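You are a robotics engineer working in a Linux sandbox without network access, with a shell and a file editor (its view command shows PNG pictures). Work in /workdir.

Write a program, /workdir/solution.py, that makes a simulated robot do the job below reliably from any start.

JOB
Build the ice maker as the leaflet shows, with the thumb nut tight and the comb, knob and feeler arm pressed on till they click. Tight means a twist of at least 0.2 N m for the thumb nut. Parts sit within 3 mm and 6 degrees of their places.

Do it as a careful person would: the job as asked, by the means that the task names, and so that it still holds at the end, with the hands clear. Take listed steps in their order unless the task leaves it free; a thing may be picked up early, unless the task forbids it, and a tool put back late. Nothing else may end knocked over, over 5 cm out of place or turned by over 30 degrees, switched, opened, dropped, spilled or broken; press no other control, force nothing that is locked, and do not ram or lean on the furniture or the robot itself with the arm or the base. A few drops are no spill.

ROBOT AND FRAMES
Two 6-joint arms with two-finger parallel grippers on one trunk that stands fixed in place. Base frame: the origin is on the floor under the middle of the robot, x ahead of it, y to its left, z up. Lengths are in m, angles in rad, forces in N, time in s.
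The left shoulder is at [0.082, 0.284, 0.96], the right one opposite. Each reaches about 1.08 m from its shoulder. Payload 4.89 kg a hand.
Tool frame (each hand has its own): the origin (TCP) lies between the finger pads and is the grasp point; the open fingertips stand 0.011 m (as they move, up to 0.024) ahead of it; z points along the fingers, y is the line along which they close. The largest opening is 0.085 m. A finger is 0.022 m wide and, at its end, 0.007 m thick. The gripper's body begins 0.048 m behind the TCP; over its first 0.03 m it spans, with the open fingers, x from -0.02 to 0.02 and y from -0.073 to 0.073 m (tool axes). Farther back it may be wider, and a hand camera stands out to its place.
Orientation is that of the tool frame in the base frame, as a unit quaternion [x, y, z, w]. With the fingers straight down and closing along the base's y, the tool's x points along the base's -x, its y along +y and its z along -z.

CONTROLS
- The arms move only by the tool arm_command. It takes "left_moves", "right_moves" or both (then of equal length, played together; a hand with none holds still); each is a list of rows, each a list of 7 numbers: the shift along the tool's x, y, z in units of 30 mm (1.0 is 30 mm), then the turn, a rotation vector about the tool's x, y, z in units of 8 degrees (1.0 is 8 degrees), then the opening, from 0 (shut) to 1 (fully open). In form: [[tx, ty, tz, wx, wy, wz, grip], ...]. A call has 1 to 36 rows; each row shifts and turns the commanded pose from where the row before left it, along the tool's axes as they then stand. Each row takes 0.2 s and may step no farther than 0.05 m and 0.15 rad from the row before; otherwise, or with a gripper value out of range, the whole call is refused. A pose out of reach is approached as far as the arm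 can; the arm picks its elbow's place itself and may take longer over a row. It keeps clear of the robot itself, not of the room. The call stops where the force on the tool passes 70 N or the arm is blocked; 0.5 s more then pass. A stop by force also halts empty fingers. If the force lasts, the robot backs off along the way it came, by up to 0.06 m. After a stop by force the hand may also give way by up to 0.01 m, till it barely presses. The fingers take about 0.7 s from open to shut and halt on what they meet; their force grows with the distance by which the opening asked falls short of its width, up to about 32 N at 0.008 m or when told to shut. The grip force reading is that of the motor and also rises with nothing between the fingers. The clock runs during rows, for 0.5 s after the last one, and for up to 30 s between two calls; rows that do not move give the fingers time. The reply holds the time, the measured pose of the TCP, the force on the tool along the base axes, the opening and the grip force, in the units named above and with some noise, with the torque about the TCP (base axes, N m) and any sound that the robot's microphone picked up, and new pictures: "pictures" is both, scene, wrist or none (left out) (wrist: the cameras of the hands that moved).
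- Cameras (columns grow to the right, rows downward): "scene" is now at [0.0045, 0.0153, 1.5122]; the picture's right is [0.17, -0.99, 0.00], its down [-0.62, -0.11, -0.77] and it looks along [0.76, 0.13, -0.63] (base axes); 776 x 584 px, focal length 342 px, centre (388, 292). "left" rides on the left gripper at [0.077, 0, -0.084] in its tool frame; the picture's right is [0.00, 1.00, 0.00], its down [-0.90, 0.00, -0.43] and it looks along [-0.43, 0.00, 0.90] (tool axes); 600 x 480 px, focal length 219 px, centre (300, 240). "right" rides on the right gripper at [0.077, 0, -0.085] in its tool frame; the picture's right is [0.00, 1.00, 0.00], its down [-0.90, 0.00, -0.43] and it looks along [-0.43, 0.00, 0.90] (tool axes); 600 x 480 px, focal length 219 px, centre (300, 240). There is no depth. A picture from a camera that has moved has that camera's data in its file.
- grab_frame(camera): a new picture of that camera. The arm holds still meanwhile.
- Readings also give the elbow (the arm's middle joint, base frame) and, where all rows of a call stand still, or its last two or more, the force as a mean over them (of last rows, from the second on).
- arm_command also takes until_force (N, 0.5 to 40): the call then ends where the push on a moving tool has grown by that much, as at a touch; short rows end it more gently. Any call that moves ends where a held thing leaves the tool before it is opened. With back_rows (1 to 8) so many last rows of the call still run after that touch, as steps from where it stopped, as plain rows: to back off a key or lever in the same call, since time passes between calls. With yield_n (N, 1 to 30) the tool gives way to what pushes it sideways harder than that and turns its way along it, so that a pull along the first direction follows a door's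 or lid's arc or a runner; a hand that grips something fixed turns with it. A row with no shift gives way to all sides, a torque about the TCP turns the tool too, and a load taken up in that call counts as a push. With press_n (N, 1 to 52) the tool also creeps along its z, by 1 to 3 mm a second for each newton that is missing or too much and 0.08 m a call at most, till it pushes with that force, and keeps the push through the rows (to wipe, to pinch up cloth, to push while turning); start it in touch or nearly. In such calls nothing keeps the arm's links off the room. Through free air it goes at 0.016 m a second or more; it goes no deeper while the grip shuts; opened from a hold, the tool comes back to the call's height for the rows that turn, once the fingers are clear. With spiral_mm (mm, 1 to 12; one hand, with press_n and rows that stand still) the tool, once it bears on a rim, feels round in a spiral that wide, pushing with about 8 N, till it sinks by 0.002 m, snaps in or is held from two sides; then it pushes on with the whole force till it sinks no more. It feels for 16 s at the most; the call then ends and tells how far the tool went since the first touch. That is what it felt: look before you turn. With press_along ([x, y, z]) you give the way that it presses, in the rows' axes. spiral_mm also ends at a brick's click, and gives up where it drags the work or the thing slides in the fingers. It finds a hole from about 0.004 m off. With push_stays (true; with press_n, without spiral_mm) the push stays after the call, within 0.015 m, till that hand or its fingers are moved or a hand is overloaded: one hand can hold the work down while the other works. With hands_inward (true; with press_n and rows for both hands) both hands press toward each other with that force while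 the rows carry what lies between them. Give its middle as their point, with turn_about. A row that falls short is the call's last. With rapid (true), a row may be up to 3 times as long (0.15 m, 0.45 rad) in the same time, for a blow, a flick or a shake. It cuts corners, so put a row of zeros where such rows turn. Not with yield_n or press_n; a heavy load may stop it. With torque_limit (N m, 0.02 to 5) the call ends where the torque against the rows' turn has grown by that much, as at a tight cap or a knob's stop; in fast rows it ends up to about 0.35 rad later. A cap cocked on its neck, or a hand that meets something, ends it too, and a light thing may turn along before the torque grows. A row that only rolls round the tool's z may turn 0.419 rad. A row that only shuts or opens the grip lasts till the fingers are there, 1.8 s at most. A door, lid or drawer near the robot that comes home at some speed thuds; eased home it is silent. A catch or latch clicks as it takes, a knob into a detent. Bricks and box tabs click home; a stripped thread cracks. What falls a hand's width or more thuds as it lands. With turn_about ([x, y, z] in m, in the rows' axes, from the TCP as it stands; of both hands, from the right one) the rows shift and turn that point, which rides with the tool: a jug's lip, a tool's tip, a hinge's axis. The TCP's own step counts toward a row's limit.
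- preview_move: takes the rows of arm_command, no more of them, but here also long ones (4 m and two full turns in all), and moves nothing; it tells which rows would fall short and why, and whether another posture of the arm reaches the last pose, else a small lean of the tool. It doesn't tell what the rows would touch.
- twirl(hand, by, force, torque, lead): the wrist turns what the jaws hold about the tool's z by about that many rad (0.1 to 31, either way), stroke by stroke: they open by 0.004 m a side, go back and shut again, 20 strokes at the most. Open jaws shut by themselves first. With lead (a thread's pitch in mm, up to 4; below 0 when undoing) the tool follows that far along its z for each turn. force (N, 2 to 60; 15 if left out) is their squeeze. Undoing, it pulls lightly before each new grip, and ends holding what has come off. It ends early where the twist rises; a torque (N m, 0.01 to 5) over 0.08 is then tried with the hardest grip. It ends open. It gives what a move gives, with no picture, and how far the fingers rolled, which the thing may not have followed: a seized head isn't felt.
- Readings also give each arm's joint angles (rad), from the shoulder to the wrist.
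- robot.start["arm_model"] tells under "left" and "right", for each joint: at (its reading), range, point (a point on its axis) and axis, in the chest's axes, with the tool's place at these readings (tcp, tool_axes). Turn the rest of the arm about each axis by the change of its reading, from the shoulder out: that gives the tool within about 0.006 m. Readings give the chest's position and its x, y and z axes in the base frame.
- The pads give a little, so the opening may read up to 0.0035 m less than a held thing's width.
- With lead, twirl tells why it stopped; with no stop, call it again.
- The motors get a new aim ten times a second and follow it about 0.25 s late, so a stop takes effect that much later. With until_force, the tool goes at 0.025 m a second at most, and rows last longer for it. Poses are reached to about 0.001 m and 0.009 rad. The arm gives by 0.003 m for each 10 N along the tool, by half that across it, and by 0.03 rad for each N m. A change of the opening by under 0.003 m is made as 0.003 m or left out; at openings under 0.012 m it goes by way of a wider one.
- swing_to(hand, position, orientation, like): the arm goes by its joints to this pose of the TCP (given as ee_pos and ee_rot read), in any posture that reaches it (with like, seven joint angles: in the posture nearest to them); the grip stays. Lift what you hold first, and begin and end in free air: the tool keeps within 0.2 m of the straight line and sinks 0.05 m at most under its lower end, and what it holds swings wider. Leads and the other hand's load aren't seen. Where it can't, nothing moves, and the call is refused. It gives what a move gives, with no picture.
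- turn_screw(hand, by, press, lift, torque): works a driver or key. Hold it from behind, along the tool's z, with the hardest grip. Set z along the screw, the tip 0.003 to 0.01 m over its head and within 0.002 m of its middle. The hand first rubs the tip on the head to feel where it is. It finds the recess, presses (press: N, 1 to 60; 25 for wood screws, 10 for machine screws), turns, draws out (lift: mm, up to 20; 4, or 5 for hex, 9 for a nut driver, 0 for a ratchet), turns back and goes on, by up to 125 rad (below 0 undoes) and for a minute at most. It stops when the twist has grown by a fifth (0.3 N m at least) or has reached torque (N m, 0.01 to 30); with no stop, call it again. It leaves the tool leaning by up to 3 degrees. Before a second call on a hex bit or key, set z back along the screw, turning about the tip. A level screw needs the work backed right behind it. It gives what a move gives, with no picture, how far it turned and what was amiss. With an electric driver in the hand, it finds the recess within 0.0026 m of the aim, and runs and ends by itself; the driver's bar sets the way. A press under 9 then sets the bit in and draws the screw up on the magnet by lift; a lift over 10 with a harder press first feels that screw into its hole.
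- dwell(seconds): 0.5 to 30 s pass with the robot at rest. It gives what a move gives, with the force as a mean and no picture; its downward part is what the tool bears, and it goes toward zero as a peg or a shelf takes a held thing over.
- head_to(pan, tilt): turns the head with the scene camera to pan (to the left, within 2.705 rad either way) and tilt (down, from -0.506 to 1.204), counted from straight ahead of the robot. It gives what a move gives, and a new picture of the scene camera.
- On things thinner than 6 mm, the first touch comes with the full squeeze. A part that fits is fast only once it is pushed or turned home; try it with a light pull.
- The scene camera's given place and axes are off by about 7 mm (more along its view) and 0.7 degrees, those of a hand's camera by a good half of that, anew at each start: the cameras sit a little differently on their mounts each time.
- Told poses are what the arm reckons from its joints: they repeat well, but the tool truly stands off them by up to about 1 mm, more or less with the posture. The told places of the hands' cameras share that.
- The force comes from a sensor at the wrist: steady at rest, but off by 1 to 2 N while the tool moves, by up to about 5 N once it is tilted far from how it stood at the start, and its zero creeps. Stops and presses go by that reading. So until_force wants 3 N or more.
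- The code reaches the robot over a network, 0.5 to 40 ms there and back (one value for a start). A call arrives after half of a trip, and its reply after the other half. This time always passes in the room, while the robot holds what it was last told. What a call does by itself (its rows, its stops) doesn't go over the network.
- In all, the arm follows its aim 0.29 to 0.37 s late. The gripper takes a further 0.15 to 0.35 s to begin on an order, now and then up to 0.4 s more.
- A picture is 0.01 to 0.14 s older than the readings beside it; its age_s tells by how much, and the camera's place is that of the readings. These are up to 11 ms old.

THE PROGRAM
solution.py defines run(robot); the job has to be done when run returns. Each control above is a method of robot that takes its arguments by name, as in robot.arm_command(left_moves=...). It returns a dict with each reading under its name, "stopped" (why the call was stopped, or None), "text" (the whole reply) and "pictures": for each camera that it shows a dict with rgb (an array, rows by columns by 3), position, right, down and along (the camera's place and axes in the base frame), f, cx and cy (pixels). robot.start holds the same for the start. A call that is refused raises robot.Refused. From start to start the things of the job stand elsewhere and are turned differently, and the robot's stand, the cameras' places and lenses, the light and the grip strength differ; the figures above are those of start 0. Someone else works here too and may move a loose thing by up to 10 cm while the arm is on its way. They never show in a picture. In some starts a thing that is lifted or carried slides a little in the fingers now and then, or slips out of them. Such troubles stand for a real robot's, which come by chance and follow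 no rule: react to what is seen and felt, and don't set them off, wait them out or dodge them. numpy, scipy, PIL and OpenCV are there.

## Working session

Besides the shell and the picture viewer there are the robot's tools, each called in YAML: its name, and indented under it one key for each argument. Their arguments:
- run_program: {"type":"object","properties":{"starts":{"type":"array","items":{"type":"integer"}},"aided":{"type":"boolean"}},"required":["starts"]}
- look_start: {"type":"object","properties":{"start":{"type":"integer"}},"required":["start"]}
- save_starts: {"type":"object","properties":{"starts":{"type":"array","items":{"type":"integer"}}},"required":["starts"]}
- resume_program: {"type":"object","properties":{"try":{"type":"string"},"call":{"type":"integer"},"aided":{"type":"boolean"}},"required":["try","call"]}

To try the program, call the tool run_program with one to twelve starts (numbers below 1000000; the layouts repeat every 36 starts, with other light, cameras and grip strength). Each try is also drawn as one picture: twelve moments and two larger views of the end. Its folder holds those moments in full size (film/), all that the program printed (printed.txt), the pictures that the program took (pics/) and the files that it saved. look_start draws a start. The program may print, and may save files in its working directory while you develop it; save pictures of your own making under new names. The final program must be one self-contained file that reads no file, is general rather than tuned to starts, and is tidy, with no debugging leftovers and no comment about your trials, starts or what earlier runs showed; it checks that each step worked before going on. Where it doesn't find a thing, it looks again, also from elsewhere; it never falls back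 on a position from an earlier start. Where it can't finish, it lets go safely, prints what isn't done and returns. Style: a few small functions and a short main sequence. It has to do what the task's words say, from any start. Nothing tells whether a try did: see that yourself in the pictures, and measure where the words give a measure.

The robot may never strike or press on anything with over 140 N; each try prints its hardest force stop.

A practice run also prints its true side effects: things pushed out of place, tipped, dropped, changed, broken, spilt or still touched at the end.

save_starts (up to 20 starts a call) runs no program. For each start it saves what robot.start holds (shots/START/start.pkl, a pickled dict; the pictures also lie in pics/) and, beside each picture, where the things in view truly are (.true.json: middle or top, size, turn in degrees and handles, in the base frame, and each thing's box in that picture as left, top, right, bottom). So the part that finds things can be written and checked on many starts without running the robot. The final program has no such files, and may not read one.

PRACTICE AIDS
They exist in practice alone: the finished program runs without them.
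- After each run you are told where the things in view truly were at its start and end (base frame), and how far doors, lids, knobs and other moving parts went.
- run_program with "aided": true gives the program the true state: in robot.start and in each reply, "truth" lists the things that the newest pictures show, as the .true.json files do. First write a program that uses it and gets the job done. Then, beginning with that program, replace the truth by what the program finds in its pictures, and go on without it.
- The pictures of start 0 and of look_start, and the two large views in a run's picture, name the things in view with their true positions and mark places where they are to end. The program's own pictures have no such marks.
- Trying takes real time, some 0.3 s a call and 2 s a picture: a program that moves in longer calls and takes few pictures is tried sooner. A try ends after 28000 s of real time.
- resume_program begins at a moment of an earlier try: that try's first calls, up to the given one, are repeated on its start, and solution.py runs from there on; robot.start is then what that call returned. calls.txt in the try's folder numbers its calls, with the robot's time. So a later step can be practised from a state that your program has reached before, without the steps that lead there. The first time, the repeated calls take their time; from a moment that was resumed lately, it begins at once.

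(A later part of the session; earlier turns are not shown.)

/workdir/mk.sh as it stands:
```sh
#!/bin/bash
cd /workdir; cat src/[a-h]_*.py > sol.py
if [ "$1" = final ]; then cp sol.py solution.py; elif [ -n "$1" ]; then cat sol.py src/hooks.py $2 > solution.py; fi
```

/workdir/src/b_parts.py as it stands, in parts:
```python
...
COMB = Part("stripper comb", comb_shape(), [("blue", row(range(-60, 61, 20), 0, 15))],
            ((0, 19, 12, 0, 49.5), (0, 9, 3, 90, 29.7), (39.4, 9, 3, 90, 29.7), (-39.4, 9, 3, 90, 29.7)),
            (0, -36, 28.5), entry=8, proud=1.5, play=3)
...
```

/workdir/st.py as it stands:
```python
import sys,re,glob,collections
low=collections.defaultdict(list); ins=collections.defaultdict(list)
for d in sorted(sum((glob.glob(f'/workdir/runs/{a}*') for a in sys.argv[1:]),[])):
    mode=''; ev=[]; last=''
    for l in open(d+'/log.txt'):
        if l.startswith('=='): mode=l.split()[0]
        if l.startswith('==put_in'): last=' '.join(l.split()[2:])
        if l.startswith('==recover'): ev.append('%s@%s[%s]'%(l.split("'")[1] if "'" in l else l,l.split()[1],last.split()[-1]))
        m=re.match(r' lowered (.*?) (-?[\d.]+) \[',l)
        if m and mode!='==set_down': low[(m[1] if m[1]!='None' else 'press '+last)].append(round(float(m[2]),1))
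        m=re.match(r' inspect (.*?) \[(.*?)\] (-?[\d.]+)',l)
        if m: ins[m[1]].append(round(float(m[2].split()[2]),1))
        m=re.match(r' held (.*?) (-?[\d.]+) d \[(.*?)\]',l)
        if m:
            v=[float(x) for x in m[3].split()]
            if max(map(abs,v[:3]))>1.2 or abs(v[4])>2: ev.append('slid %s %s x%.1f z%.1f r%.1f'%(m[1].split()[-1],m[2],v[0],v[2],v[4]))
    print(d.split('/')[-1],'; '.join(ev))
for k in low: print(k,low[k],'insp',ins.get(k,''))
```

View /workdir/start0/pics/000_scene.png

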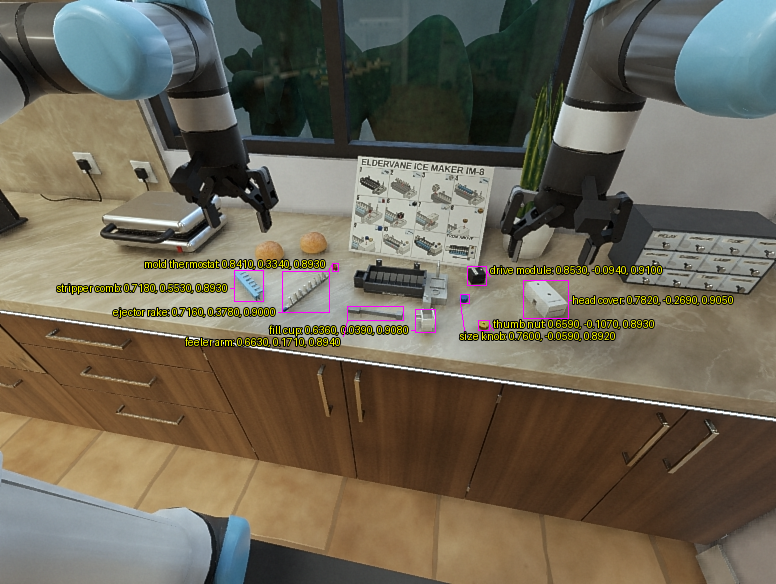

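```bash
cd /workdir; sed -i 's/((0, 19, 12, 0, 49.5)/((0, 18.3, 12, 0, 49.5)/' src/b_parts.py; ./mk.sh dev empty.py; python dry.py | awk '/FAIL/{print} END{print NR" layouts"}'; python st.py 014; ./lg 014_start1 | head -60
```

```text
36 layouts
014_start1 the feeler arm is not where it was@18[rake]; slid cup 0.82 x0.2 z4.3 r0.0; there is no way to bring the stripper comb to hand@99[comb]; there is no way to bring the stripper comb to hand@118[comb]; there is no way to bring the stripper comb to hand@138[comb]
014_start10 there is no way to bring the stripper comb to hand@87[comb]; there is no way to bring the stripper comb to hand@106[comb]; there is no way to bring the stripper comb to hand@126[comb]
014_start11 there is no way to bring the stripper comb to hand@73[comb]; there is no way to bring the stripper comb to hand@92[comb]; there is no way to bring the stripper comb to hand@112[comb]
014_start3 the fill cup has been moved@63[cup]; there is no way to bring the stripper comb to hand@89[comb]; there is no way to bring the stripper comb to hand@108[comb]; there is no way to bring the stripper comb to hand@128[comb]
014_start6 there is no way to bring the stripper comb to hand@52[comb]; there is no way to bring the stripper comb to hand@71[comb]; there is no way to bring the stripper comb to hand@91[comb]
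014_start7 there is no way to bring the stripper comb to hand@81[comb]; there is no way to bring the stripper comb to hand@101[comb]; there is no way to bring the stripper comb to hand@121[comb]
014_start8 there is no way to bring the stripper comb to hand@93[comb]; there is no way to bring the stripper comb to hand@112[comb]; there is no way to bring the stripper comb to hand@132[comb]
014_start9 there is no way to bring the stripper comb to hand@75[comb]; there is no way to bring the stripper comb to hand@94[comb]; there is no way to bring the stripper comb to hand@114[comb]
ejector rake [-0.0, 0.1, 0.4, 0.1, 9.4, -0.2, -0.0, 0.5] insp [0.2, 0.1, 0.5, 0.3, 0.0, 0.2, 0.0, 0.1]
fill cup [-0.4, -0.2, 0.8, 0.1, -0.2, -0.2, -0.5, 0.6] insp [-0.1, -0.2, 0.4, 0.3, 0.2, 0.3, -0.0, 0.4]
==survey 0
 detect mold 0.73 [885.   -64.77 884.91  -0.17   0.2  -90.1 ]
 detect ejector rake 0.61 [711.91 152.27 885.15  -0.05  -0.01 -50.86]
 detect stripper comb 0.75 [942.2  177.15 884.94   0.04   0.02  76.86]
 detect drive module 0.77 [ 805.8  -304.17  884.51    0.01   -0.13 -134.73]
 detect thermostat 0.76 [803.28 245.3  884.95  -0.01   0.     2.85]
 detect head cover 0.87 [ 857.19 -446.39  884.92   -0.07   -0.15 -111.36]
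 detect feeler arm 0.75 [732.74 -74.03 885.03  -0.04  -0.01 108.81]
 detect fill cup 0.7 [826.58 133.21 885.13   0.01  -0.04 -26.33]
 detect thumb nut 0.84 [ 923.39 -302.89  884.94   -0.      0.     -4.92]
 detect size knob 0.89 [746.09  13.   885.24  -0.     0.     1.96]
==put_in 14 ejector rake
==shift 14 feeler arm [845.   -54.77 884.91  -0.17   0.2  -90.1 ]
==pick 14 feeler arm ('right', 0, array([ -29.  ,   -0.  ,   26.19, -180.  ,    0.  ,    0.  ]))
 sight feeler arm 0.83 d [ 0.28 -0.06 -0.02  0.03 -0.   -0.12] [732.71 -73.74 885.01  -0.02   0.01 108.69]
 detect feeler arm 0.3 [713.84  17.86 885.02  -0.01   0.   101.94]
==recover 18 Mishap('the feeler arm is not where it was')
==survey 24
 detect mold 0.74 [885.14 -64.66 885.05  -0.16   0.16 -90.1 ]
 detect ejector rake 0.62 [712.07 152.28 885.11  -0.04  -0.03 -50.85]
 detect stripper comb 0.75 [942.46 177.14 884.9    0.04   0.02  76.92]
 detect drive module 0.79 [ 805.78 -304.13  884.63    0.05   -0.09 -134.48]
 detect thermostat 0.75 [803.47 245.22 884.99  -0.01   0.01   6.91]
 detect head cover 0.87 [ 857.1  -446.1   885.19    0.02   -0.11 -111.4 ]
 detect feeler arm 0.77 [702.88  15.1  885.15  -0.02   0.03 105.42]
 detect fill cup 0.67 [826.76 133.21 885.14   0.02  -0.04 -26.37]
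 detect thumb nut 0.86 [ 923.44 -302.68  884.9    -0.     -0.     -1.77]
 detect size knob 0.87 [746.35  12.99 885.2    0.     0.    16.65]
==put_in 38 ejector rake
==pick 38 mold ('right', 0, array([  28.  ,   -0.  ,   28.17, -180.  ,    0.  ,    0.  ]))
 sight mold 0.78 d [-0.18  0.18 -0.17  0.21 -0.02  0.04] [885.32 -64.48 884.88  -0.01  -0.02 -90.07]
 sight mold 0.78 d [-0.04 -0.26 -0.01 -0.04 -0.05  0.03] [885.06 -64.44 884.86  -0.09  -0.02 -90.03]
 sight mold 0.77 d [ 0.73  0.74  0.33  0.33 -0.2  -0.05] [846.58 -54.99 885.06  -0.03  -0.03 -90.05]
==pick 49 ejector rake ('right', 0, array([ -0. ,   0. ,  26.8,   0. , 180. ,  -0. ]))
 sight ejector rake 0.48 d [-0.29  0.04 -0.04  0.02  0.04 -0.01] [711.92 152.53 885.06  -0.    -0.   -50.86]
 sight ejector rake 0.49 d [-0.05 -0.13  0.11  0.   -0.    0.01] [711.78 152.49 885.17   0.    -0.   -50.86]
==insert 62 right
 held ejector rake 0.65 d [ 0.2  -0.02 -0.26  0.06  0.11  0.03] [847.22 -54.42 988.56   2.    -1.16 -89.88]
 sight mold 0.7 d [ 0.05 -0.16 -0.07 -0.01  0.08  0.07] [846.42 -55.04 884.99   0.03   0.04 -89.98]
 held ejector rake 0.66 d [ 0.02  0.02 -0.06  0.04 -0.01 -0.04] [847.   -54.5  936.3    0.18  -0.02 -90.28]
 sight mold 0.76 d [-0.16  0.21  0.04 -0.    0.01  0.01] [846.63 -54.88 885.03   0.04   0.05 -89.97]
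 lowered ejector rake -0.04 [-0.31 -0.28 -0.04 -0.17  0.04 -0.18]
 sight mold 0.73 d [ 0.14 -0.07 -0.09 -0.05  0.   -0.01] [846.56 -55.01 884.94  -0.     0.09 -89.98]
 inspect ejector rake [-0.5  -0.16  0.23 -0.19 -0.02 -0.19] 0.62
==put_in 77 fill cup
==pick 77 fill cup ('left', 0, array([ -0.  ,   0.  ,  45.37,   0.  , 180.  ,  -0.  ]))
 sight fill cup 0.83 d [-0.15 -0.25 -0.12 -0.02  0.03  0.32] [826.52 133.05 885.02  -0.    -0.01 -26.05]
 sight fill cup 0.8 d [ 0.34  0.06  0.01 -0.   -0.01 -0.32] [826.85 132.95 885.03  -0.01  -0.02 -26.37]
==insert 86 left
 held fill cup 0.79 d [ 0.2   0.01  0.15 -0.01 -0.51 -0.01] [849.6   45.36 985.81   1.13  -4.82 -89.93]
 sight mold 0.63 d [ 0.74 -0.47  0.05  0.04 -0.1  -0.06] [846.1  -55.75 885.    -0.05  -0.02 -90.04]
 held fill cup 0.82 d [ 0.2   0.    4.27 -0.01  0.   -0.01] [846.1   46.91 922.21   0.06   0.07 -89.99]
 sight mold 0.68 d [ 0.12 -0.07 -0.01  0.02  0.01 -0.08] [846.03 -55.87 884.98  -0.02  -0.02 -90.12]
 lowered fill cup -0.42 [-0.05 -0.23 -0.42  0.01 -0.02 -0.35]
 sight mold 0.71 d [ 0.24  0.3   0.05 -0.03  0.02  0.1 ] [846.32 -56.11 885.03  -0.03   0.02 -90.02]
 inspect fill cup [-0.63 -0.27 -0.06  0.02 -0.16 -0.62] 0.88
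==put_in 99 stripper comb
==shift 99 stripper comb [846.32 -56.11 885.03  -0.03   0.02 -90.02]
==recover 99 Mishap('there is no way to bring the stripper comb to hand')
==survey 105
```

```bash
cd /workdir; ./lg 014_start3 | head -70; cat runs/014_start3/printed.txt; ls runs/014_start3
```

```text
==survey 0
 detect mold 0.73 [885.11  84.98 884.97  -0.11   0.15 -90.  ]
 detect ejector rake 0.6 [718.88 369.23 885.25   0.01  -0.   -87.32]
 detect stripper comb 0.78 [781.72 442.3  884.76   0.06   0.01 -99.51]
 detect drive module 0.63 [ 850.74 -176.57  885.03    0.01   -0.03  -62.33]
 detect thermostat 0.59 [880.19 270.55 884.96  -0.02   0.01 143.83]
 detect head cover 0.83 [ 875.48 -275.65  885.51    0.05   -0.08  -60.85]
 detect feeler arm 0.77 [778.96  42.63 885.17  -0.05  -0.04  89.1 ]
 detect fill cup 0.79 [714.47 215.87 885.46  -0.04   0.03 -44.6 ]
 detect thumb nut 0.81 [873.82 -96.5  885.09   0.01  -0.     0.66]
 detect size knob 0.89 [ 777.54 -157.07  885.03   -0.     -0.01    9.6 ]
==put_in 13 ejector rake
==shift 13 feeler arm [795.11  74.98 884.97  -0.11   0.15 -90.  ]
==pick 13 feeler arm ('left', 0, array([-29.  ,   0.  ,  26.19,   0.  , 180.  ,  -0.  ]))
 sight feeler arm 0.86 d [-0.21 -0.25 -0.12  0.06 -0.01 -0.08] [779.21  42.42 885.05   0.01  -0.    89.02]
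 sight feeler arm 0.81 d [-0.    0.43  0.01 -0.01  0.01  0.25] [778.78  42.43 885.06  -0.    -0.    89.27]
==set_down 21 left [853.71 336.33 885.     0.     0.    59.1 ]
 held feeler arm 0.79 d [-0.38  0.01 -0.3  -0.03  0.73 -0.08] [852.32 337.35 984.64  -0.19   0.87  59.49]
 lowered feeler arm 0.77 [ 0.12 -0.19  0.77 -0.04  0.37 -0.05]
==pick 30 mold ('left', 80, array([ 25.54,   0.  ,  29.52,   0.  , 170.  ,  -0.  ]))
 sight mold 0.75 d [-0.1  -0.15  0.06  0.1   0.02  0.01] [884.96  85.07 885.03  -0.01   0.09 -89.98]
 sight mold 0.77 d [-0.15  0.18  0.    0.03 -0.07  0.  ] [885.14  85.22 885.03  -0.04   0.   -89.98]
 sight mold 0.73 d [ 0.29  0.35  2.22  0.37 -0.07 -0.17] [795.29  75.   885.02   0.03   0.11 -90.05]
==pick 41 ejector rake ('left', 0, array([ -0. ,   0. ,  26.8,   0. , 180. ,  -0. ]))
 sight ejector rake 0.49 d [-0.4   0.15 -0.16 -0.01  0.   -0.02] [719.01 369.64 885.09  -0.     0.   -87.34]
 sight ejector rake 0.56 d [ 0.29  0.08  0.05 -0.05  0.02  0.01] [719.1  369.35 885.14  -0.02   0.06 -87.33]
==insert 48 left
 held ejector rake 0.73 d [ 0.36 -0.1  -0.6   0.34  0.32 -0.14] [797.    75.58 986.43  -0.18   0.54 -89.48]
 sight mold 0.68 d [-0.18 -0.01  0.06  0.04 -0.05  0.03] [795.28  75.18 885.08   0.02   0.05 -90.02]
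 held ejector rake 0.74 d [ 0.11  0.   -0.15  0.15  0.1  -0.03] [795.3   75.41 937.17  -0.21   0.04 -89.95]
 sight mold 0.74 d [0.07 0.1  0.09 0.   0.04 0.01] [795.37  75.11 885.17   0.06   0.08 -90.01]
 lowered ejector rake 0.11 [-0.01  0.16  0.11 -0.06  0.17  0.02]
 sight mold 0.75 d [-0.07 -0.   -0.09 -0.04 -0.02 -0.04] [795.37  75.18 885.08   0.01   0.09 -90.05]
 inspect ejector rake [ 0.02 -0.21  0.28 -0.49  0.04 -0.13] 0.69
==put_in 59 fill cup
==pick 59 fill cup ('left', 0, array([ -0.  ,   0.  ,  45.37,   0.  , 180.  ,  -0.  ]))
 sight fill cup 0.86 d [-0.01 -0.03 -0.43  0.05 -0.02  0.15] [714.44 215.86 885.04  -0.01  -0.   -44.45]
 detect fill cup 0.79 [787.43 279.23 885.04  -0.01  -0.02 -40.74]
 sight fill cup 0.79 d [ 7.72 96.35  0.    0.   -0.01  3.72] [787.43 279.23 885.04  -0.01  -0.02 -40.74]
==recover 63 Moved('the fill cup has been moved')
==put_in 69 fill cup
==pick 69 fill cup ('left', 0, array([ -0.  ,   0.  ,  45.37,   0.  , 180.  ,  -0.  ]))
 sight fill cup 0.8 d [ 0.24 -0.06 -0.   -0.    0.01  0.05] [787.58 279.03 885.03  -0.    -0.01 -40.69]
 sight fill cup 0.74 d [ 0.07 -0.01  0.01  0.   -0.01 -0.18] [787.62 278.98 885.04  -0.    -0.02 -40.87]
==insert 79 left
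 held fill cup 0.78 d [-0.01 -0.   -0.19  0.09 -0.14 -0.13] [795.41 176.55 985.23  -0.21   0.04 -89.78]
 sight mold 0.59 d [ 0.51  0.04 -0.2   0.04 -0.06 -0.05] [795.41  74.68 884.88  -0.01   0.02 -90.1 ]
 held fill cup 0.81 d [ 0.05 -0.02 -0.06  0.01 -0.01 -0.02] [795.49 176.69 926.69  -0.22   0.03 -89.76]
 sight mold 0.67 d [ 0.13  0.05  0.11  0.01 -0.01  0.07] [795.47  74.55 884.99  -0.01  -0.   -90.03]
 lowered fill cup 0.11 [-0.62  0.3   0.11  0.14  0.11  0.01]
 sight mold 0.67 d [-0.14 -0.01 -0.15 -0.01 -0.04 -0.04] [795.46  74.69 884.85  -0.04  -0.03 -90.07]
 inspect fill cup [-1.    0.07  0.32  0.01  0.07  0.1 ] 0.89
==put_in 89 stripper comb
==shift 89 stripper comb [795.46  74.69 884.85  -0.04  -0.03 -90.07]
==recover 89 Mishap('there is no way to bring the stripper comb to hand')
==survey 95
 detect mold 0.74 [795.32  74.72 884.89  -0.14   0.1  -90.02]
 detect stripper comb 0.78 [781.57 442.28 884.69   0.08   0.01 -99.47]
 detect drive module 0.64 [ 850.94 -176.6   884.92    0.03   -0.04  -62.79]
 detect thermostat 0.58 [880.15 270.29 884.94  -0.02   0.01 159.99]
 detect head cover 0.83 [ 875.65 -275.73  885.44    0.06   -0.08  -60.84]
 detect feeler arm 0.69 [853.3  336.07 884.97   0.01   0.03  59.08]
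 detect thumb nut 0.84 [874.1  -96.91 884.94   0.    -0.   -18.74]
 detect size knob 0.89 [ 777.64 -157.4   884.99    0.     -0.01   -6.37]
==put_in 108 stripper comb
==shift 108 stripper comb [795.32  74.72 884.89  -0.14   0.1  -90.02]
==recover 108 Mishap('there is no way to bring the stripper comb to hand')
==survey 114
 detect mold 0.73 [795.19  74.85 885.06  -0.16   0.06 -90.03]
 detect stripper comb 0.77 [781.65 441.98 884.89   0.03  -0.03 -99.54]
Trouble: the fill cup has been moved.
Trouble: there is no way to bring the stripper comb to hand.
Trouble: there is no way to bring the stripper comb to hand.
Trouble: there is no way to bring the stripper comb to hand.
Trouble: there is no way to bring the stripper comb to hand.
Gave up: there is no way to bring the stripper comb to hand. Not done: stripper comb, thermostat, drive module, head cover, thumb nut, size knob, feeler arm.
calls.txt
film
film.png
held.pkl
log.txt
pics
printed.txt
sight.pkl
solution.py
state.pkl
views0.pkl
```

run_program:
  starts: [1,3,6,7,8,9,10,11,12,13]
  aided: true

```text
start 1: the program ran to its end; ended at 789 s after 344 calls; force stops 0; side effects: none; picture: runs/015_start1/film.png
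truly, at the start (base frame, m): ejector rake middle [0.716, 0.147, 0.9], turned -51.0 degrees; fill cup middle [0.833, 0.13, 0.908], turned -26.0 degrees; mold thermostat middle [0.803, 0.245, 0.893], turned -174.0 degrees; drive module middle [0.809, -0.301, 0.91], turned -135.0 degrees; head cover middle [0.857, -0.446, 0.905], turned -111.0 degrees; stripper comb middle [0.934, 0.179, 0.893], turned 77.0 degrees; thumb nut middle [0.924, -0.303, 0.893], turned 63.0 degrees; size knob middle [0.746, 0.013, 0.892], turned 99.0 degrees; feeler arm middle [0.754, -0.137, 0.894], turned 109.0 degrees
truly, at the end (base frame, m): ejector rake middle [0.861, -0.057, 0.934], turned -99.0 degrees; fill cup middle [0.877, 0.043, 0.928], turned -98.0 degrees; mold thermostat middle [0.809, -0.16, 0.919], turned -100.0 degrees; head cover middle [0.845, -0.165, 0.931], turned -99.0 degrees; stripper comb middle [0.836, -0.047, 0.922], turned -99.0 degrees; size knob middle [0.836, -0.167, 0.959], turned 85.0 degrees; feeler arm middle [0.791, -0.07, 0.92], turned -99.0 degrees; ice mold middle [0.849, -0.064, 0.926], turned -99.0 degrees; leaflet middle [1.094, -0.061, 1.018], turned -89.0 degrees
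truly, parts that move: sandwich press switch turns from -7 (shut) to 7 (open) degrees: -7 at the start, -7 to -7 on the way, -7 at the end; sandwich press plate turns from 0 (shut) to 100 (open) degrees: -0 at the start, -0 to -0 on the way, -0 at the end; relay drawer slides from 0 (shut) to 110 (open) mm: 0 at the start, 0 to 0 on the way, 0 at the end; door switch drawer slides from 0 (shut) to 110 (open) mm: 0 at the start, 0 to 0 on the way, 0 at the end; union drawer slides from 0 (shut) to 110 (open) mm: 0 at the start, 0 to 0 on the way, 0 at the end
Trouble: the right arm did not get through (None).

start 3: the program ran to its end; ended at 634 s after 261 calls; force stops 0; side effects: none; picture: runs/015_start3/film.png
truly, at the start (base frame, m): ejector rake middle [0.719, 0.363, 0.9], turned -87.0 degrees; fill cup middle [0.72, 0.211, 0.908], turned -45.0 degrees; mold thermostat middle [0.88, 0.27, 0.893], turned 141.0 degrees; drive module middle [0.849, -0.172, 0.91], turned -63.0 degrees; head cover middle [0.875, -0.275, 0.905], turned -61.0 degrees; stripper comb middle [0.791, 0.441, 0.893], turned -99.0 degrees; thumb nut middle [0.874, -0.097, 0.893], turned -71.0 degrees; size knob middle [0.777, -0.157, 0.892], turned -8.0 degrees; feeler arm middle [0.778, -0.023, 0.894], turned 89.0 degrees
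truly, at the end (base frame, m): ejector rake middle [0.774, 0.061, 0.934], turned -83.0 degrees; fill cup middle [0.762, 0.161, 0.928], turned -83.0 degrees; head cover middle [0.788, -0.048, 0.931], turned -83.0 degrees; stripper comb middle [0.748, 0.064, 0.922], turned -83.0 degrees; thumb nut middle [0.826, -0.043, 0.96], turned -90.0 degrees; size knob middle [0.78, -0.052, 0.959], turned 3.0 degrees; feeler arm middle [0.711, 0.029, 0.92], turned -82.0 degrees; ice mold middle [0.765, 0.051, 0.926], turned -83.0 degrees; leaflet middle [1.083, 0.059, 1.018], turned -87.0 degrees
truly, parts that move: sandwich press switch turns from -7 (shut) to 7 (open) degrees: -7 at the start, -7 to -7 on the way, -7 at the end; relay drawer slides from 0 (shut) to 110 (open) mm: 0 at the start, 0 to 0 on the way, 0 at the end; door switch drawer slides from 0 (shut) to 110 (open) mm: 0 at the start, 0 to 0 on the way, 0 at the end; union drawer slides from 0 (shut) to 110 (open) mm: 0 at the start, 0 to 0 on the way, 0 at the end; overload drawer slides from 0 (shut) to 110 (open) mm: -0 at the start, -0 to -0 on the way, -0 at the end; o-ring drawer slides from 0 (shut) to 110 (open) mm: 0 at the start, 0 to 0 on the way, 0 at the end

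start 6: the program ran to its end; ended at 957 s after 412 calls; force stops 0; side effects: none; picture: runs/015_start6/film.png
truly, at the start (base frame, m): ejector rake middle [0.704, 0.19, 0.9], turned -97.0 degrees; fill cup middle [0.801, 0.114, 0.908], turned 72.0 degrees; mold thermostat middle [0.896, 0.089, 0.893], turned 3.0 degrees; drive module middle [0.764, -0.294, 0.91], turned -37.0 degrees; head cover middle [0.69, -0.391, 0.905], turned -107.0 degrees; stripper comb middle [0.813, 0.299, 0.893], turned -113.0 degrees; thumb nut middle [0.69, 0.049, 0.893], turned 141.0 degrees; size knob middle [0.685, -0.249, 0.892], turned -74.0 degrees; feeler arm middle [0.68, -0.105, 0.894], turned -102.0 degrees
truly, at the end (base frame, m): ejector rake middle [0.837, -0.07, 0.934], turned -94.0 degrees; fill cup middle [0.844, 0.031, 0.928], turned -94.0 degrees; mold thermostat middle [0.794, -0.178, 0.921], turned 61.0 degrees; drive module middle [0.833, -0.179, 0.936], turned -94.0 degrees; head cover middle [0.83, -0.18, 0.931], turned -94.0 degrees; stripper comb middle [0.811, -0.062, 0.922], turned -94.0 degrees; thumb nut middle [0.867, -0.183, 0.96], turned 145.0 degrees; size knob middle [0.821, -0.182, 0.959], turned -71.0 degrees; feeler arm middle [0.769, -0.089, 0.92], turned -94.0 degrees; ice mold middle [0.826, -0.078, 0.926], turned -94.0 degrees; leaflet middle [1.043, -0.056, 1.018], turned -91.0 degrees; sandwich press switch middle [0.879, 0.65, 0.913], turned to -7.0 degrees (shut -7.0, open 7.0)
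truly, parts that move: sandwich press switch turns from -7 (shut) to 7 (open) degrees: -7 at the start, -7 to -7 on the way, -7 at the end; sandwich press plate turns from 0 (shut) to 100 (open) degrees: -0 at the start, -0 to -0 on the way, -0 at the end; relay drawer slides from 0 (shut) to 110 (open) mm: 0 at the start, 0 to 0 on the way, 0 at the end; door switch drawer slides from 0 (shut) to 110 (open) mm: 0 at the start, 0 to 0 on the way, 0 at the end; union drawer slides from 0 (shut) to 110 (open) mm: 0 at the start, 0 to 0 on the way, 0 at the end
Trouble: the stripper comb cannot be put in as it is held.
Trouble: the thermostat has been moved.
Trouble: the thermostat cannot be put in as it is held.

start 7: the program ran to its end; ended at 760 s after 324 calls; force stops 0; side effects: none; picture: runs/015_start7/film.png
truly, at the start (base frame, m): ejector rake middle [0.685, 0.138, 0.9], turned -84.0 degrees; fill cup middle [0.868, 0.12, 0.908], turned -166.0 degrees; mold thermostat middle [0.788, 0.034, 0.893], turned 44.0 degrees; drive module middle [0.811, -0.357, 0.91], turned 112.0 degrees; head cover middle [0.858, -0.498, 0.905], turned -99.0 degrees; stripper comb middle [0.796, 0.303, 0.893], turned -72.0 degrees; thumb nut middle [0.888, -0.306, 0.893], turned -87.0 degrees; size knob middle [0.709, -0.367, 0.892], turned 108.0 degrees; feeler arm middle [0.715, -0.081, 0.894], turned 76.0 degrees; ice mold middle [0.824, -0.129, 0.926], turned -90.0 degrees
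truly, at the end (base frame, m): ejector rake middle [0.845, -0.127, 0.934], turned -94.0 degrees; fill cup middle [0.852, -0.027, 0.928], turned -94.0 degrees; mold thermostat middle [0.8, -0.235, 0.919], turned 86.0 degrees; head cover middle [0.836, -0.237, 0.931], turned -94.0 degrees; stripper comb middle [0.818, -0.12, 0.922], turned -94.0 degrees; feeler arm middle [0.776, -0.146, 0.92], turned -94.0 degrees; ice mold middle [0.833, -0.135, 0.926], turned -94.0 degrees; leaflet middle [1.067, -0.106, 1.018], turned -84.0 degrees; sandwich press switch middle [0.879, 0.6, 0.913], turned to -7.0 degrees (shut -7.0, open 7.0); snake plant middle [1.11, -0.5, 1.135], turned 90.0 degrees
truly, parts that move: sandwich press switch turns from -7 (shut) to 7 (open) degrees: -7 at the start, -7 to -7 on the way, -7 at the end; sandwich press plate turns from 0 (shut) to 100 (open) degrees: -0 at the start, -0 to -0 on the way, -0 at the end; relay drawer slides from 0 (shut) to 110 (open) mm: 0 at the start, 0 to 0 on the way, 0 at the end; door switch drawer slides from 0 (shut) to 110 (open) mm: 0 at the start, 0 to 0 on the way, 0 at the end; union drawer slides from 0 (shut) to 110 (open) mm: 0 at the start, 0 to 0 on the way, 0 at the end
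Trouble: the stripper comb cannot be put in as it is held.

start 8: the program ran to its end; ended at 782 s after 321 calls; force stops 0; side effects: none; picture: runs/015_start8/film.png
truly, at the start (base frame, m): ejector rake middle [0.672, 0.21, 0.9], turned 131.0 degrees; fill cup middle [0.85, 0.38, 0.908], turned 168.0 degrees; mold thermostat middle [0.903, 0.294, 0.893], turned -95.0 degrees; drive module middle [0.795, -0.14, 0.91], turned -6.0 degrees; head cover middle [0.8, -0.274, 0.905], turned -86.0 degrees; stripper comb middle [0.729, 0.529, 0.893], turned 123.0 degrees; thumb nut middle [0.709, 0.064, 0.893], turned -124.0 degrees; size knob middle [0.692, 0.0, 0.892], turned 39.0 degrees; feeler arm middle [0.675, -0.106, 0.894], turned 40.0 degrees
truly, at the end (base frame, m): ejector rake middle [0.781, 0.06, 0.934], turned -81.0 degrees; fill cup middle [0.766, 0.16, 0.928], turned -82.0 degrees; head cover middle [0.796, -0.049, 0.931], turned -82.0 degrees; stripper comb middle [0.753, 0.062, 0.922], turned -82.0 degrees; size knob middle [0.789, -0.053, 0.959], turned 45.0 degrees; feeler arm middle [0.718, 0.027, 0.92], turned -82.0 degrees; ice mold middle [0.771, 0.05, 0.926], turned -82.0 degrees; leaflet middle [1.056, 0.03, 1.018], turned -104.0 degrees; bread roll middle [0.92, 0.51, 0.908]
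truly, parts that move: sandwich press switch turns from -7 (shut) to 7 (open) degrees: -7 at the start, -7 to -7 on the way, -7 at the end; relay drawer slides from 0 (shut) to 110 (open) mm: 0 at the start, 0 to 0 on the way, 0 at the end; door switch drawer slides from 0 (shut) to 110 (open) mm: 0 at the start, 0 to 0 on the way, 0 at the end; union drawer slides from 0 (shut) to 110 (open) mm: 0 at the start, 0 to 0 on the way, 0 at the end; overload drawer slides from 0 (shut) to 110 (open) mm: -0 at the start, -0 to -0 on the way, -0 at the end
Trouble: the feeler arm is not where it was.

start 9: the program ran to its end; ended at 644 s after 283 calls; force stops 0; side effects: none; picture: runs/015_start9/film.png
truly, at the start (base frame, m): ejector rake middle [0.673, 0.253, 0.9], turned -91.0 degrees; fill cup middle [0.782, 0.272, 0.908], turned 27.0 degrees; mold thermostat middle [0.897, 0.378, 0.893], turned 135.0 degrees; drive module middle [0.827, -0.15, 0.91], turned -72.0 degrees; head cover middle [0.736, -0.308, 0.905], turned -89.0 degrees; stripper comb middle [0.706, 0.483, 0.893], turned 134.0 degrees; thumb nut middle [0.896, -0.133, 0.893], turned 56.0 degrees; size knob middle [0.674, -0.086, 0.892], turned -143.0 degrees; feeler arm middle [0.717, 0.053, 0.894], turned -82.0 degrees
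truly, at the end (base frame, m): ejector rake middle [0.795, 0.069, 0.934], turned -91.0 degrees; fill cup middle [0.797, 0.17, 0.928], turned -90.0 degrees; head cover middle [0.792, -0.04, 0.931], turned -91.0 degrees; stripper comb middle [0.769, 0.076, 0.922], turned -91.0 degrees; thumb nut middle [0.831, -0.041, 0.96], turned 42.0 degrees; size knob middle [0.785, -0.043, 0.959], turned -146.0 degrees; feeler arm middle [0.728, 0.046, 0.92], turned -91.0 degrees; ice mold middle [0.784, 0.061, 0.926], turned -91.0 degrees; leaflet middle [1.066, 0.069, 1.018], turned -95.0 degrees
truly, parts that move: sandwich press switch turns from -7 (shut) to 7 (open) degrees: -7 at the start, -7 to -7 on the way, -7 at the end; relay drawer slides from 0 (shut) to 110 (open) mm: 0 at the start, 0 to 0 on the way, 0 at the end; door switch drawer slides from 0 (shut) to 110 (open) mm: 0 at the start, 0 to 0 on the way, 0 at the end; union drawer slides from 0 (shut) to 110 (open) mm: 0 at the start, 0 to 0 on the way, 0 at the end; overload drawer slides from 0 (shut) to 110 (open) mm: -0 at the start, -0 to -0 on the way, -0 at the end; o-ring drawer slides from 0 (shut) to 110 (open) mm: 0 at the start, 0 to 0 on the way, 0 at the end
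Trouble: the size knob has been moved.

start 10: the program ran to its end; ended at 634 s after 278 calls; force stops 0; side effects: none; picture: runs/015_start10/film.png
truly, at the start (base frame, m): ejector rake middle [0.668, 0.387, 0.9], turned -105.0 degrees; fill cup middle [0.691, 0.147, 0.908], turned 167.0 degrees; mold thermostat middle [0.686, 0.254, 0.893], turned 177.0 degrees; drive module middle [0.835, -0.127, 0.91], turned 23.0 degrees; head cover middle [0.755, -0.243, 0.905], turned -90.0 degrees; stripper comb middle [0.846, 0.339, 0.893], turned 133.0 degrees; thumb nut middle [0.706, -0.167, 0.893], turned -83.0 degrees; size knob middle [0.752, -0.123, 0.892], turned -12.0 degrees; feeler arm middle [0.696, -0.009, 0.894], turned -93.0 degrees
truly, at the end (base frame, m): ejector rake middle [0.805, 0.07, 0.934], turned -96.0 degrees; fill cup middle [0.815, 0.171, 0.928], turned -95.0 degrees; head cover middle [0.792, -0.039, 0.931], turned -96.0 degrees; stripper comb middle [0.779, 0.079, 0.922], turned -96.0 degrees; thumb nut middle [0.831, -0.043, 0.96], turned -90.0 degrees; size knob middle [0.785, -0.041, 0.959], turned -22.0 degrees; feeler arm middle [0.735, 0.054, 0.92], turned -96.0 degrees; ice mold middle [0.793, 0.063, 0.926], turned -96.0 degrees; leaflet middle [1.077, 0.095, 1.018], turned -91.0 degrees
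truly, parts that move: sandwich press switch turns from -7 (shut) to 7 (open) degrees: -7 at the start, -7 to -7 on the way, -7 at the end; relay drawer slides from 0 (shut) to 110 (open) mm: 0 at the start, 0 to 0 on the way, 0 at the end; door switch drawer slides from 0 (shut) to 110 (open) mm: 0 at the start, 0 to 0 on the way, 0 at the end; union drawer slides from 0 (shut) to 110 (open) mm: 0 at the start, 0 to 0 on the way, 0 at the end; overload drawer slides from 0 (shut) to 110 (open) mm: -0 at the start, -0 to -0 on the way, -0 at the end

start 11: the program ran to its end; ended at 606 s after 257 calls; force stops 0; side effects: none; picture: runs/015_start11/film.png
truly, at the start (base frame, m): ejector rake middle [0.674, 0.254, 0.9], turned -72.0 degrees; fill cup middle [0.888, 0.176, 0.908], turned 1.0 degrees; mold thermostat middle [0.7, 0.073, 0.893], turned -34.0 degrees; drive module middle [0.931, -0.273, 0.91], turned -56.0 degrees; head cover middle [0.789, -0.389, 0.905], turned -72.0 degrees; stripper comb middle [0.802, 0.23, 0.893], turned 101.0 degrees; thumb nut middle [0.837, -0.229, 0.893], turned 145.0 degrees; size knob middle [0.71, 0.017, 0.892], turned -142.0 degrees; feeler arm middle [0.662, -0.011, 0.894], turned -92.0 degrees; ice mold middle [0.824, -0.03, 0.926], turned -90.0 degrees
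truly, at the end (base frame, m): ejector rake middle [0.833, -0.009, 0.934], turned -95.0 degrees; fill cup middle [0.841, 0.092, 0.928], turned -94.0 degrees; mold thermostat middle [0.788, -0.115, 0.919], turned -94.0 degrees; drive module middle [0.828, -0.117, 0.936], turned -95.0 degrees; head cover middle [0.824, -0.118, 0.931], turned -95.0 degrees; stripper comb middle [0.807, 0.0, 0.922], turned -94.0 degrees; thumb nut middle [0.862, -0.121, 0.96], turned 120.0 degrees; size knob middle [0.816, -0.12, 0.959], turned -149.0 degrees; feeler arm middle [0.764, -0.027, 0.92], turned -94.0 degrees; ice mold middle [0.821, -0.016, 0.926], turned -94.0 degrees; leaflet middle [1.071, -0.001, 1.018], turned -88.0 degrees; bread roll middle [0.92, 0.41, 0.908]
truly, parts that move: sandwich press switch turns from -7 (shut) to 7 (open) degrees: -7 at the start, -7 to -7 on the way, -7 at the end; relay drawer slides from 0 (shut) to 110 (open) mm: 0 at the start, 0 to 0 on the way, 0 at the end; door switch drawer slides from 0 (shut) to 110 (open) mm: 0 at the start, 0 to 0 on the way, 0 at the end; union drawer slides from 0 (shut) to 110 (open) mm: 0 at the start, 0 to 0 on the way, 0 at the end

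start 12: the program ran to its end; ended at 695 s after 309 calls; force stops 0; side effects: none; picture: runs/015_start12/film.png
truly, at the start (base frame, m): ejector rake middle [0.684, 0.348, 0.9], turned -111.0 degrees; fill cup middle [0.688, 0.136, 0.908], turned -161.0 degrees; mold thermostat middle [0.861, 0.277, 0.893], turned -54.0 degrees; drive module middle [0.856, -0.158, 0.91], turned -93.0 degrees; head cover middle [0.756, -0.242, 0.905], turned -61.0 degrees; stripper comb middle [0.786, 0.484, 0.893], turned -98.0 degrees; thumb nut middle [0.921, -0.022, 0.893], turned 94.0 degrees; size knob middle [0.755, -0.131, 0.892], turned 99.0 degrees; feeler arm middle [0.69, -0.009, 0.894], turned 58.0 degrees; ice mold middle [0.824, 0.07, 0.926], turned -90.0 degrees
truly, at the end (base frame, m): ejector rake middle [0.818, 0.043, 0.934], turned -96.0 degrees; fill cup middle [0.829, 0.143, 0.928], turned -96.0 degrees; head cover middle [0.807, -0.066, 0.931], turned -96.0 degrees; stripper comb middle [0.792, 0.052, 0.922], turned -96.0 degrees; thumb nut middle [0.844, -0.071, 0.96], turned 87.0 degrees; size knob middle [0.798, -0.068, 0.959], turned 47.0 degrees; feeler arm middle [0.749, 0.026, 0.92], turned -96.0 degrees; ice mold middle [0.806, 0.035, 0.926], turned -96.0 degrees; leaflet middle [1.067, 0.079, 1.018], turned -87.0 degrees
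truly, parts that move: sandwich press switch turns from -7 (shut) to 7 (open) degrees: -7 at the start, -7 to -7 on the way, -7 at the end; relay drawer slides from 0 (shut) to 110 (open) mm: 0 at the start, 0 to 0 on the way, 0 at the end; door switch drawer slides from 0 (shut) to 110 (open) mm: 0 at the start, 0 to 0 on the way, 0 at the end; union drawer slides from 0 (shut) to 110 (open) mm: 0 at the start, 0 to 0 on the way, 0 at the end; overload drawer slides from 0 (shut) to 110 (open) mm: -0 at the start, -0 to -0 on the way, -0 at the end
Trouble: the feeler arm is not where it was.

start 13: the program ran to its end; ended at 780 s after 333 calls; force stops 0; side effects: none; picture: runs/015_start13/film.png
truly, at the start (base frame, m): ejector rake middle [0.67, 0.268, 0.9], turned -122.0 degrees; fill cup middle [0.717, 0.117, 0.908], turned -173.0 degrees; mold thermostat middle [0.907, 0.149, 0.893], turned -105.0 degrees; drive module middle [0.681, -0.19, 0.91], turned 95.0 degrees; head cover middle [0.709, -0.397, 0.905], turned -121.0 degrees; stripper comb middle [0.818, 0.222, 0.893], turned 170.0 degrees; thumb nut middle [0.799, -0.194, 0.893], turned -33.0 degrees; size knob middle [0.818, -0.239, 0.892], turned 80.0 degrees; feeler arm middle [0.688, -0.005, 0.894], turned -110.0 degrees; ice mold middle [0.824, -0.029, 0.926], turned -90.0 degrees
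truly, at the end (base frame, m): ejector rake middle [0.824, -0.02, 0.934], turned -94.0 degrees; fill cup middle [0.832, 0.082, 0.928], turned -94.0 degrees; head cover middle [0.815, -0.129, 0.931], turned -94.0 degrees; stripper comb middle [0.798, -0.011, 0.922], turned -94.0 degrees; thumb nut middle [0.853, -0.132, 0.96], turned -113.0 degrees; size knob middle [0.807, -0.131, 0.959], turned 84.0 degrees; feeler arm middle [0.755, -0.038, 0.92], turned -94.0 degrees; ice mold middle [0.812, -0.027, 0.926], turned -94.0 degrees; leaflet middle [1.088, -0.062, 1.018], turned -98.0 degrees; bread roll middle [0.92, 0.41, 0.908]
truly, parts that move: sandwich press switch turns from -7 (shut) to 7 (open) degrees: -7 at the start, -7 to -7 on the way, -7 at the end; relay drawer slides from 0 (shut) to 110 (open) mm: 0 at the start, 0 to 0 on the way, 0 at the end; door switch drawer slides from 0 (shut) to 110 (open) mm: 0 at the start, 0 to 0 on the way, 0 at the end; union drawer slides from 0 (shut) to 110 (open) mm: 0 at the start, 0 to 0 on the way, 0 at the end
Trouble: the stripper comb has been moved.
Trouble: the fingers met something on their way to the stripper comb.
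Trouble: the right arm did not get through (stopped in row 5 (right hand): the held thing left the tool; the commanded pose is now the measured one).
```

```bash
cd /workdir; python st.py 015; ./lg 015_start6 150 | grep -n -A75 "put_in.*thermostat" | grep -v detect | head -75
```

```text
015_start1 slid rake 0.65 x0.2 z2.2 r0.2; slid comb 0.82 x-0.1 z0.6 r-2.2; the right arm did not get through (None)@135[comb]; slid thermostat 0.54 x-2.3 z1.4 r-3.0
015_start10 
015_start11 
015_start12 the feeler arm is not where it was@252[arm]
015_start13 slid rake 0.73 x0.1 z1.8 r-0.3; the stripper comb has been moved@66[comb]; the fingers met something on their way to the stripper comb@80[comb]; the right arm did not get through (stopped in row 5 (right hand): the held thing left the tool; the commanded pose is now the measured one)@284[arm]
015_start3 slid rake 0.74 x0.3 z2.4 r0.6
015_start6 the stripper comb cannot be put in as it is held@97[comb]; slid thermostat 0.58 x-9.3 z-1.0 r-14.9; the thermostat has been moved@188[thermostat]; slid thermostat 0.49 x3.0 z-2.1 r4.7; slid thermostat 0.57 x10.0 z2.2 r-15.6; slid thermostat 0.46 x5.3 z-1.7 r-13.9; the thermostat cannot be put in as it is held@210[thermostat]; slid thermostat 0.26 x-9.1 z-2.3 r16.8; slid thermostat 0.51 x-3.6 z4.9 r-8.3; slid thermostat 0.58 x-3.1 z1.7 r6.1
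015_start7 the stripper comb cannot be put in as it is held@108[comb]
015_start8 the feeler arm is not where it was@19[rake]
015_start9 the size knob has been moved@210[knob]
ejector rake [0.1, 0.1, 0.2, -0.2, -0.1, 9.6, 8.2, -0.2, -0.4, 0.4] insp [0.2, -0.0, 0.4, -0.0, -0.0, 0.3, 0.1, 0.1, -0.0, 0.1]
fill cup [-0.5, -0.7, 13.8, -0.8, -0.5, 0.1, -0.2, -0.3, -0.3, 13.6] insp [0.0, 0.1, 0.3, -0.1, -0.2, 0.3, 0.2, 0.3, -0.2, 0.4]
stripper comb [1.0, 1.2, 1.3, 0.6, 0.8, 1.0, 0.7, 0.7, 0.7, 1.4] insp [0.3, -0.1, 0.1, -0.3, -0.0, 0.3, -0.5, 0.1, -0.3, 0.2]
press stripper comb [1.8, 0.3, 1.6, 2.2, 1.2, 1.5, 1.7, 1.3, 1.6, 1.4, 2.0] insp 
thermostat [3.7, -0.2, -0.2, -0.5, -0.6, -0.6, 7.5, -1.3, -0.2, -0.7, -0.5] insp [-0.0, -0.0, -0.0, -0.0, -0.1, -0.0, 0.1, -0.1, -0.1, -0.0]
drive module [0.1, 0.7, 0.4, 0.4, 0.5, 0.5, 0.2, 0.4, -0.1, 0.5] insp [0.1, -0.0, 0.1, 0.1, 0.1, 0.0, -0.0, 0.1, 0.1, -0.1]
head cover [-0.2, -0.1, -0.8, -0.3, -0.1, 0.1, -1.2, -0.5, -0.5, -0.5] insp [-0.4, 0.1, -0.6, -0.1, -0.3, 0.2, -0.3, -0.3, -0.6, 0.0]
thumb nut [5.9, 5.7, 6.0, 5.8, 5.6, 5.6, 5.5, 6.3, 5.8, 5.5] insp [-0.1, -0.0, -0.1, -0.0, -0.0, -0.0, -0.1, -0.1, 0.0, -0.0]
size knob [1.3, 1.1, 1.2, 1.2, 1.0, 1.3, 1.0, 1.2, 1.3, 1.5] insp [0.0, -0.0, 0.0, 0.0, -0.0, -0.1, -0.1, -0.1, 0.1, -0.1]
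press size knob [2.1, 2.5, 2.0, 2.3, 2.1, 2.1, 1.4, 1.8, 1.9, 2.1] insp 
feeler arm [1.7, 1.8, 1.6, 9.7, 2.0, 1.8, 1.5, 1.5, 1.6, 10.8] insp [0.1, 0.0, 0.1, -0.8, 0.1, -0.4, 0.2, -0.2, -0.2, -0.3]
press feeler arm [2.5, 2.9, 2.6, 2.8, 2.8, 3.1, 2.1, 2.5, 2.8, 3.1] insp 
80:==put_in 168 thermostat
81-==shift 168 thermostat [838.   -62.83 884.35   0.01   0.05 -94.38]
82-==pick 168 thermostat ('left', 80, array([ -4.13,   0.  ,  31.98,   0.  , 170.  ,  -0.  ]))
83- sight thermostat 0.68 d [ 0.35 -0.68  0.16 -0.    0.01 -8.36] [895.57  89.   885.    -0.     0.     1.43]
84- sight thermostat 0.48 d [ 0.56  0.07 -0.01 -0.   -0.    2.02] [896.13  89.08 884.99  -0.    -0.     3.45]
85-==set_down 177 left [800.    60.   885.     0.     0.     9.79]
86- held thermostat 0.58 d [ -9.32  -0.13  -0.98   0.05 -14.89   0.04] [794.27  58.58 988.35   1.27 -14.86   9.76]
87- lowered thermostat 1.75 [-0.16 -0.01  1.75 -0.1   0.03 -0.19]
88-==pick 185 thermostat ('right', 0, array([ -0.  ,   0.  ,  30.78,  68.88, 166.3 ,  -0.  ]))
90- sight thermostat 0.77 d [-14.38   0.52  -0.01  -0.    -0.01  -6.78] [785.74  58.07 884.99  -0.    -0.01   3.01]
91-==recover 188 Moved('the thermostat has been moved')
92:==put_in 194 thermostat
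93-==pick 194 thermostat ('right', 0, array([ -0.  ,   0.  ,  30.78,  23.49, 178.46,  -0.  ]))
94- sight thermostat 0.79 d [0.01 0.03 0.   0.   0.   4.2 ] [785.75  58.1  884.99  -0.    -0.     7.21]
95- sight thermostat 0.57 d [ 0.09 -0.08 -0.01  0.   -0.   -0.41] [785.85  58.03 884.98  -0.    -0.     6.79]
96-==insert 201 right
97- held thermostat 0.49 d [ 3.   -0.05 -2.11 -0.    4.71 -0.  ] [ 791.04 -179.08  987.03   -2.36    4.84   85.31]
98- sight mold 0.66 d [ 0.16 -0.45  0.5   0.02  0.05  0.11] [837.54 -62.95 884.85   0.06   0.08 -94.28]
99- held thermostat 0.57 d [  9.99  -0.12   2.18   0.04 -15.58  -0.04] [ 791.54 -183.36  917.6     8.12  -15.45   85.35]
100- sight mold 0.59 d [ 0.29  0.05 -0.07 -0.    0.07  0.07] [837.56 -63.25 884.78   0.12   0.13 -94.21]
101- lowered thermostat 7.5 [-0.08 -0.25  7.5   0.09 -0.   -0.15]
102- held thermostat 0.46 d [  5.28  -0.02  -1.71   0.02 -13.93  -0.01] [ 792.61 -178.51  918.29    7.39  -13.64   85.28]
103-==recover 210 Mishap('the thermostat cannot be put in as it is held')
104-==set_down 213 right [ 740.   -200.    885.      0.      0.    145.38]
105- held thermostat 0.26 d [-9.05 -0.02 -2.33 -0.02 16.8  -0.01] [ 704.86 -161.52  983.72  -19.14   12.08  144.63]
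106- lowered thermostat 6.77 [-0.26  0.77  6.77 -0.07  0.2   0.26]
107-==survey 226
116:==put_in 254 thermostat
117-==pick 254 thermostat ('right', 0, array([  0.  ,   0.  ,  30.78, 166.3 ,  68.88,  -0.  ]))
118- sight thermostat 0.77 d [ 0.25  0.37  0.1  -0.    0.    2.63] [ 734.1  -195.66  885.     -0.     -0.    145.27]
119- sight thermostat 0.7 d [ 0.02  0.1  -0.01  0.    0.   -0.32] [ 734.03 -195.73  884.99   -0.      0.    144.96]
120-==insert 262 right
121- held thermostat 0.51 d [-3.58  0.03  4.93 -0.03 -8.34 -0.  ] [ 796.31 -180.58  980.18   -8.98    0.38   85.55]
122- sight mold 0.75 d [ 0.18 -0.16 -0.01  0.09  0.05 -0.06] [837.36 -63.6  884.33  -0.06   0.03 -94.22]
123- held thermostat 0.58 d [-3.13  0.16  1.7  -0.06  6.11 -0.05] [ 794.01 -177.51  918.47    6.51   -0.37   85.72]
124- sight mold 0.64 d [-0.    0.02  0.04  0.01  0.05  0.05] [837.38 -63.6  884.37  -0.01   0.06 -94.17]
125- lowered thermostat -1.32 [ 0.66 -0.13 -1.32  0.01  0.31  0.45]
126- sight mold 0.74 d [-0.18  0.22 -0.11 -0.02 -0.04 -0.04] [837.61 -63.44 884.26  -0.06   0.05 -94.21]
127- inspect thermostat [-0.44 -0.4   0.09  0.   -0.02  0.05] 0.37
128-==put_in 272 drive module
129-==pick 272 drive module ('right', 0, array([  -0.  ,   -0.  ,   48.09, -127.28,  127.28,    0.  ]))
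130- sight drive module 0.83 d [ 0.18 -0.07  0.41 -0.02  0.02  0.1 ] [ 768.29 -297.01  884.96    0.02   -0.02  -36.77]
131- sight drive module 0.82 d [-0.12 -0.14 -0.04  0.01  0.01 -0.11] [ 768.11 -297.05  884.92    0.03   -0.02  -36.87]
132-==insert 279 right
133- held drive module 0.65 d [ 0.15 -0.01  0.08  0.08 -1.05 -0.08] [ 833.6  -182.55  984.25    0.41   -0.95  -93.85]
134- sight mold 0.74 d [ 0.21  0.08  0.2   0.08 -0.05  0.  ] [837.68 -63.65 884.46  -0.05  -0.06 -94.21]
135- held drive module 0.68 d [ 0.11 -0.01 -0.1   0.08 -0.25 -0.01] [ 833.5  -182.27  925.35    0.42   -0.33  -94.35]
136- sight mold 0.72 d [ 0.25 -0.25 -0.09 -0.04  0.05  0.02] [837.42 -63.89 884.37  -0.04   0.01 -94.18]
137- lowered drive module 0.25 [0.1  0.63 0.25 0.1  0.15 0.15]
138- sight mold 0.74 d [-0.35 -0.17  0.09  0.02  0.   -0.08] [837.27 -63.53 884.46  -0.02  -0.01 -94.27]
139- inspect drive module [ 0.32  0.23 -0.03  0.05 -0.07  0.08] 0.78
140-==put_in 295 head cover
141-==pick 295 head cover ('right', 0, array([  -0.  ,   -0.  ,   42.91, -127.28,  127.28,    0.  ]))
142- sight head cover 0.95 d [-0.01 -0.8   0.58  0.04 -0.06 -0.12] [ 690.47 -390.51  884.97    0.01   -0.01 -106.96]
143- sight head cover 0.92 d [ 0.27  0.22 -0.28  0.02 -0.01  0.  ] [ 690.6  -390.83  884.69    0.01   -0.03 -106.95]
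144-==insert 303 right
145- held head cover 0.83 d [-0.04  0.01  0.6   0.09 -0.05 -0.05] [ 827.99 -178.73  983.7    -0.19   -0.13  -94.07]
146- sight mold 0.77 d [ 0.54 -0.05  0.14 -0.02 -0.05  0.07] [837.18 -64.06 884.61  -0.08  -0.03 -94.2 ]
147- held head cover 0.82 d [-0.03  0.01  0.08  0.03 -0.   -0.  ] [ 829.02 -179.72  973.92   -0.19   -0.15  -94.07]
148- sight mold 0.47 d [-0.22  0.18  0.03 -0.    0.04 -0.01] [837.38 -63.86 884.64  -0.05   0.   -94.21]
149- lowered head cover -1.18 [-0.22  0.61 -1.18  0.12 -0.09 -0.09]
150- sight mold 0.63 d [-0.24 -0.13 -0.16  0.03 -0.05 -0.02] [837.26 -63.6  884.48  -0.08  -0.06 -94.22]
151- inspect head cover [-0.03  0.43 -0.3   0.32  0.01  0.18] 0.9
152-==put_in 315 thumb nut
153-==pick 315 thumb nut ('right', 0, array([ -0.  ,  -0.  ,  27.48, -23.49, 178.46,   0.  ]))
154- sight thumb nut 0.88 d [ 0.45  0.85 -0.1  -0.   -0.    0.  ] [690.57  49.54 885.    -0.     0.   -16.88]
155- sight thumb nut 0.86 d [-0.5  -0.43 -0.01 -0.    0.   -0.  ] [689.97  49.27 884.99  -0.     0.   -16.88]
156-==insert 323 right
157- held thumb nut 0.79 d [-0.29 -0.    0.19  0.01  0.13 -0.  ] [ 865.31 -183.08  985.4    -0.22    0.19   -4.27]
158- sight mold 0.58 d [ 0.16 -0.01 -0.07 -0.03 -0.06  0.03] [837.24 -63.76 884.41  -0.15  -0.08 -94.19]
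159- held thumb nut 0.78 d [-0.09  0.02  0.19  0.01  0.13  0.  ] [ 867.2  -181.33  973.51   -0.22    0.27   -3.78]
160- sight mold 0.59 d [-0.    0.02  0.06 -0.    0.03 -0.08] [837.25 -63.76 884.47  -0.12  -0.05 -94.27]
161- lowered thumb nut 5.54 [ 0.24 -0.04  5.54  0.38  0.26 -0.28]
162- sight mold 0.61 d [ 0.19  0.17 -0.05  0.   -0.01  0.05] [837.41 -63.96 884.43  -0.13  -0.06 -94.22]
163- inspect thumb nut [-0.23 -0.15 -0.07 -0.03  0.03  0.07] 0.85
```

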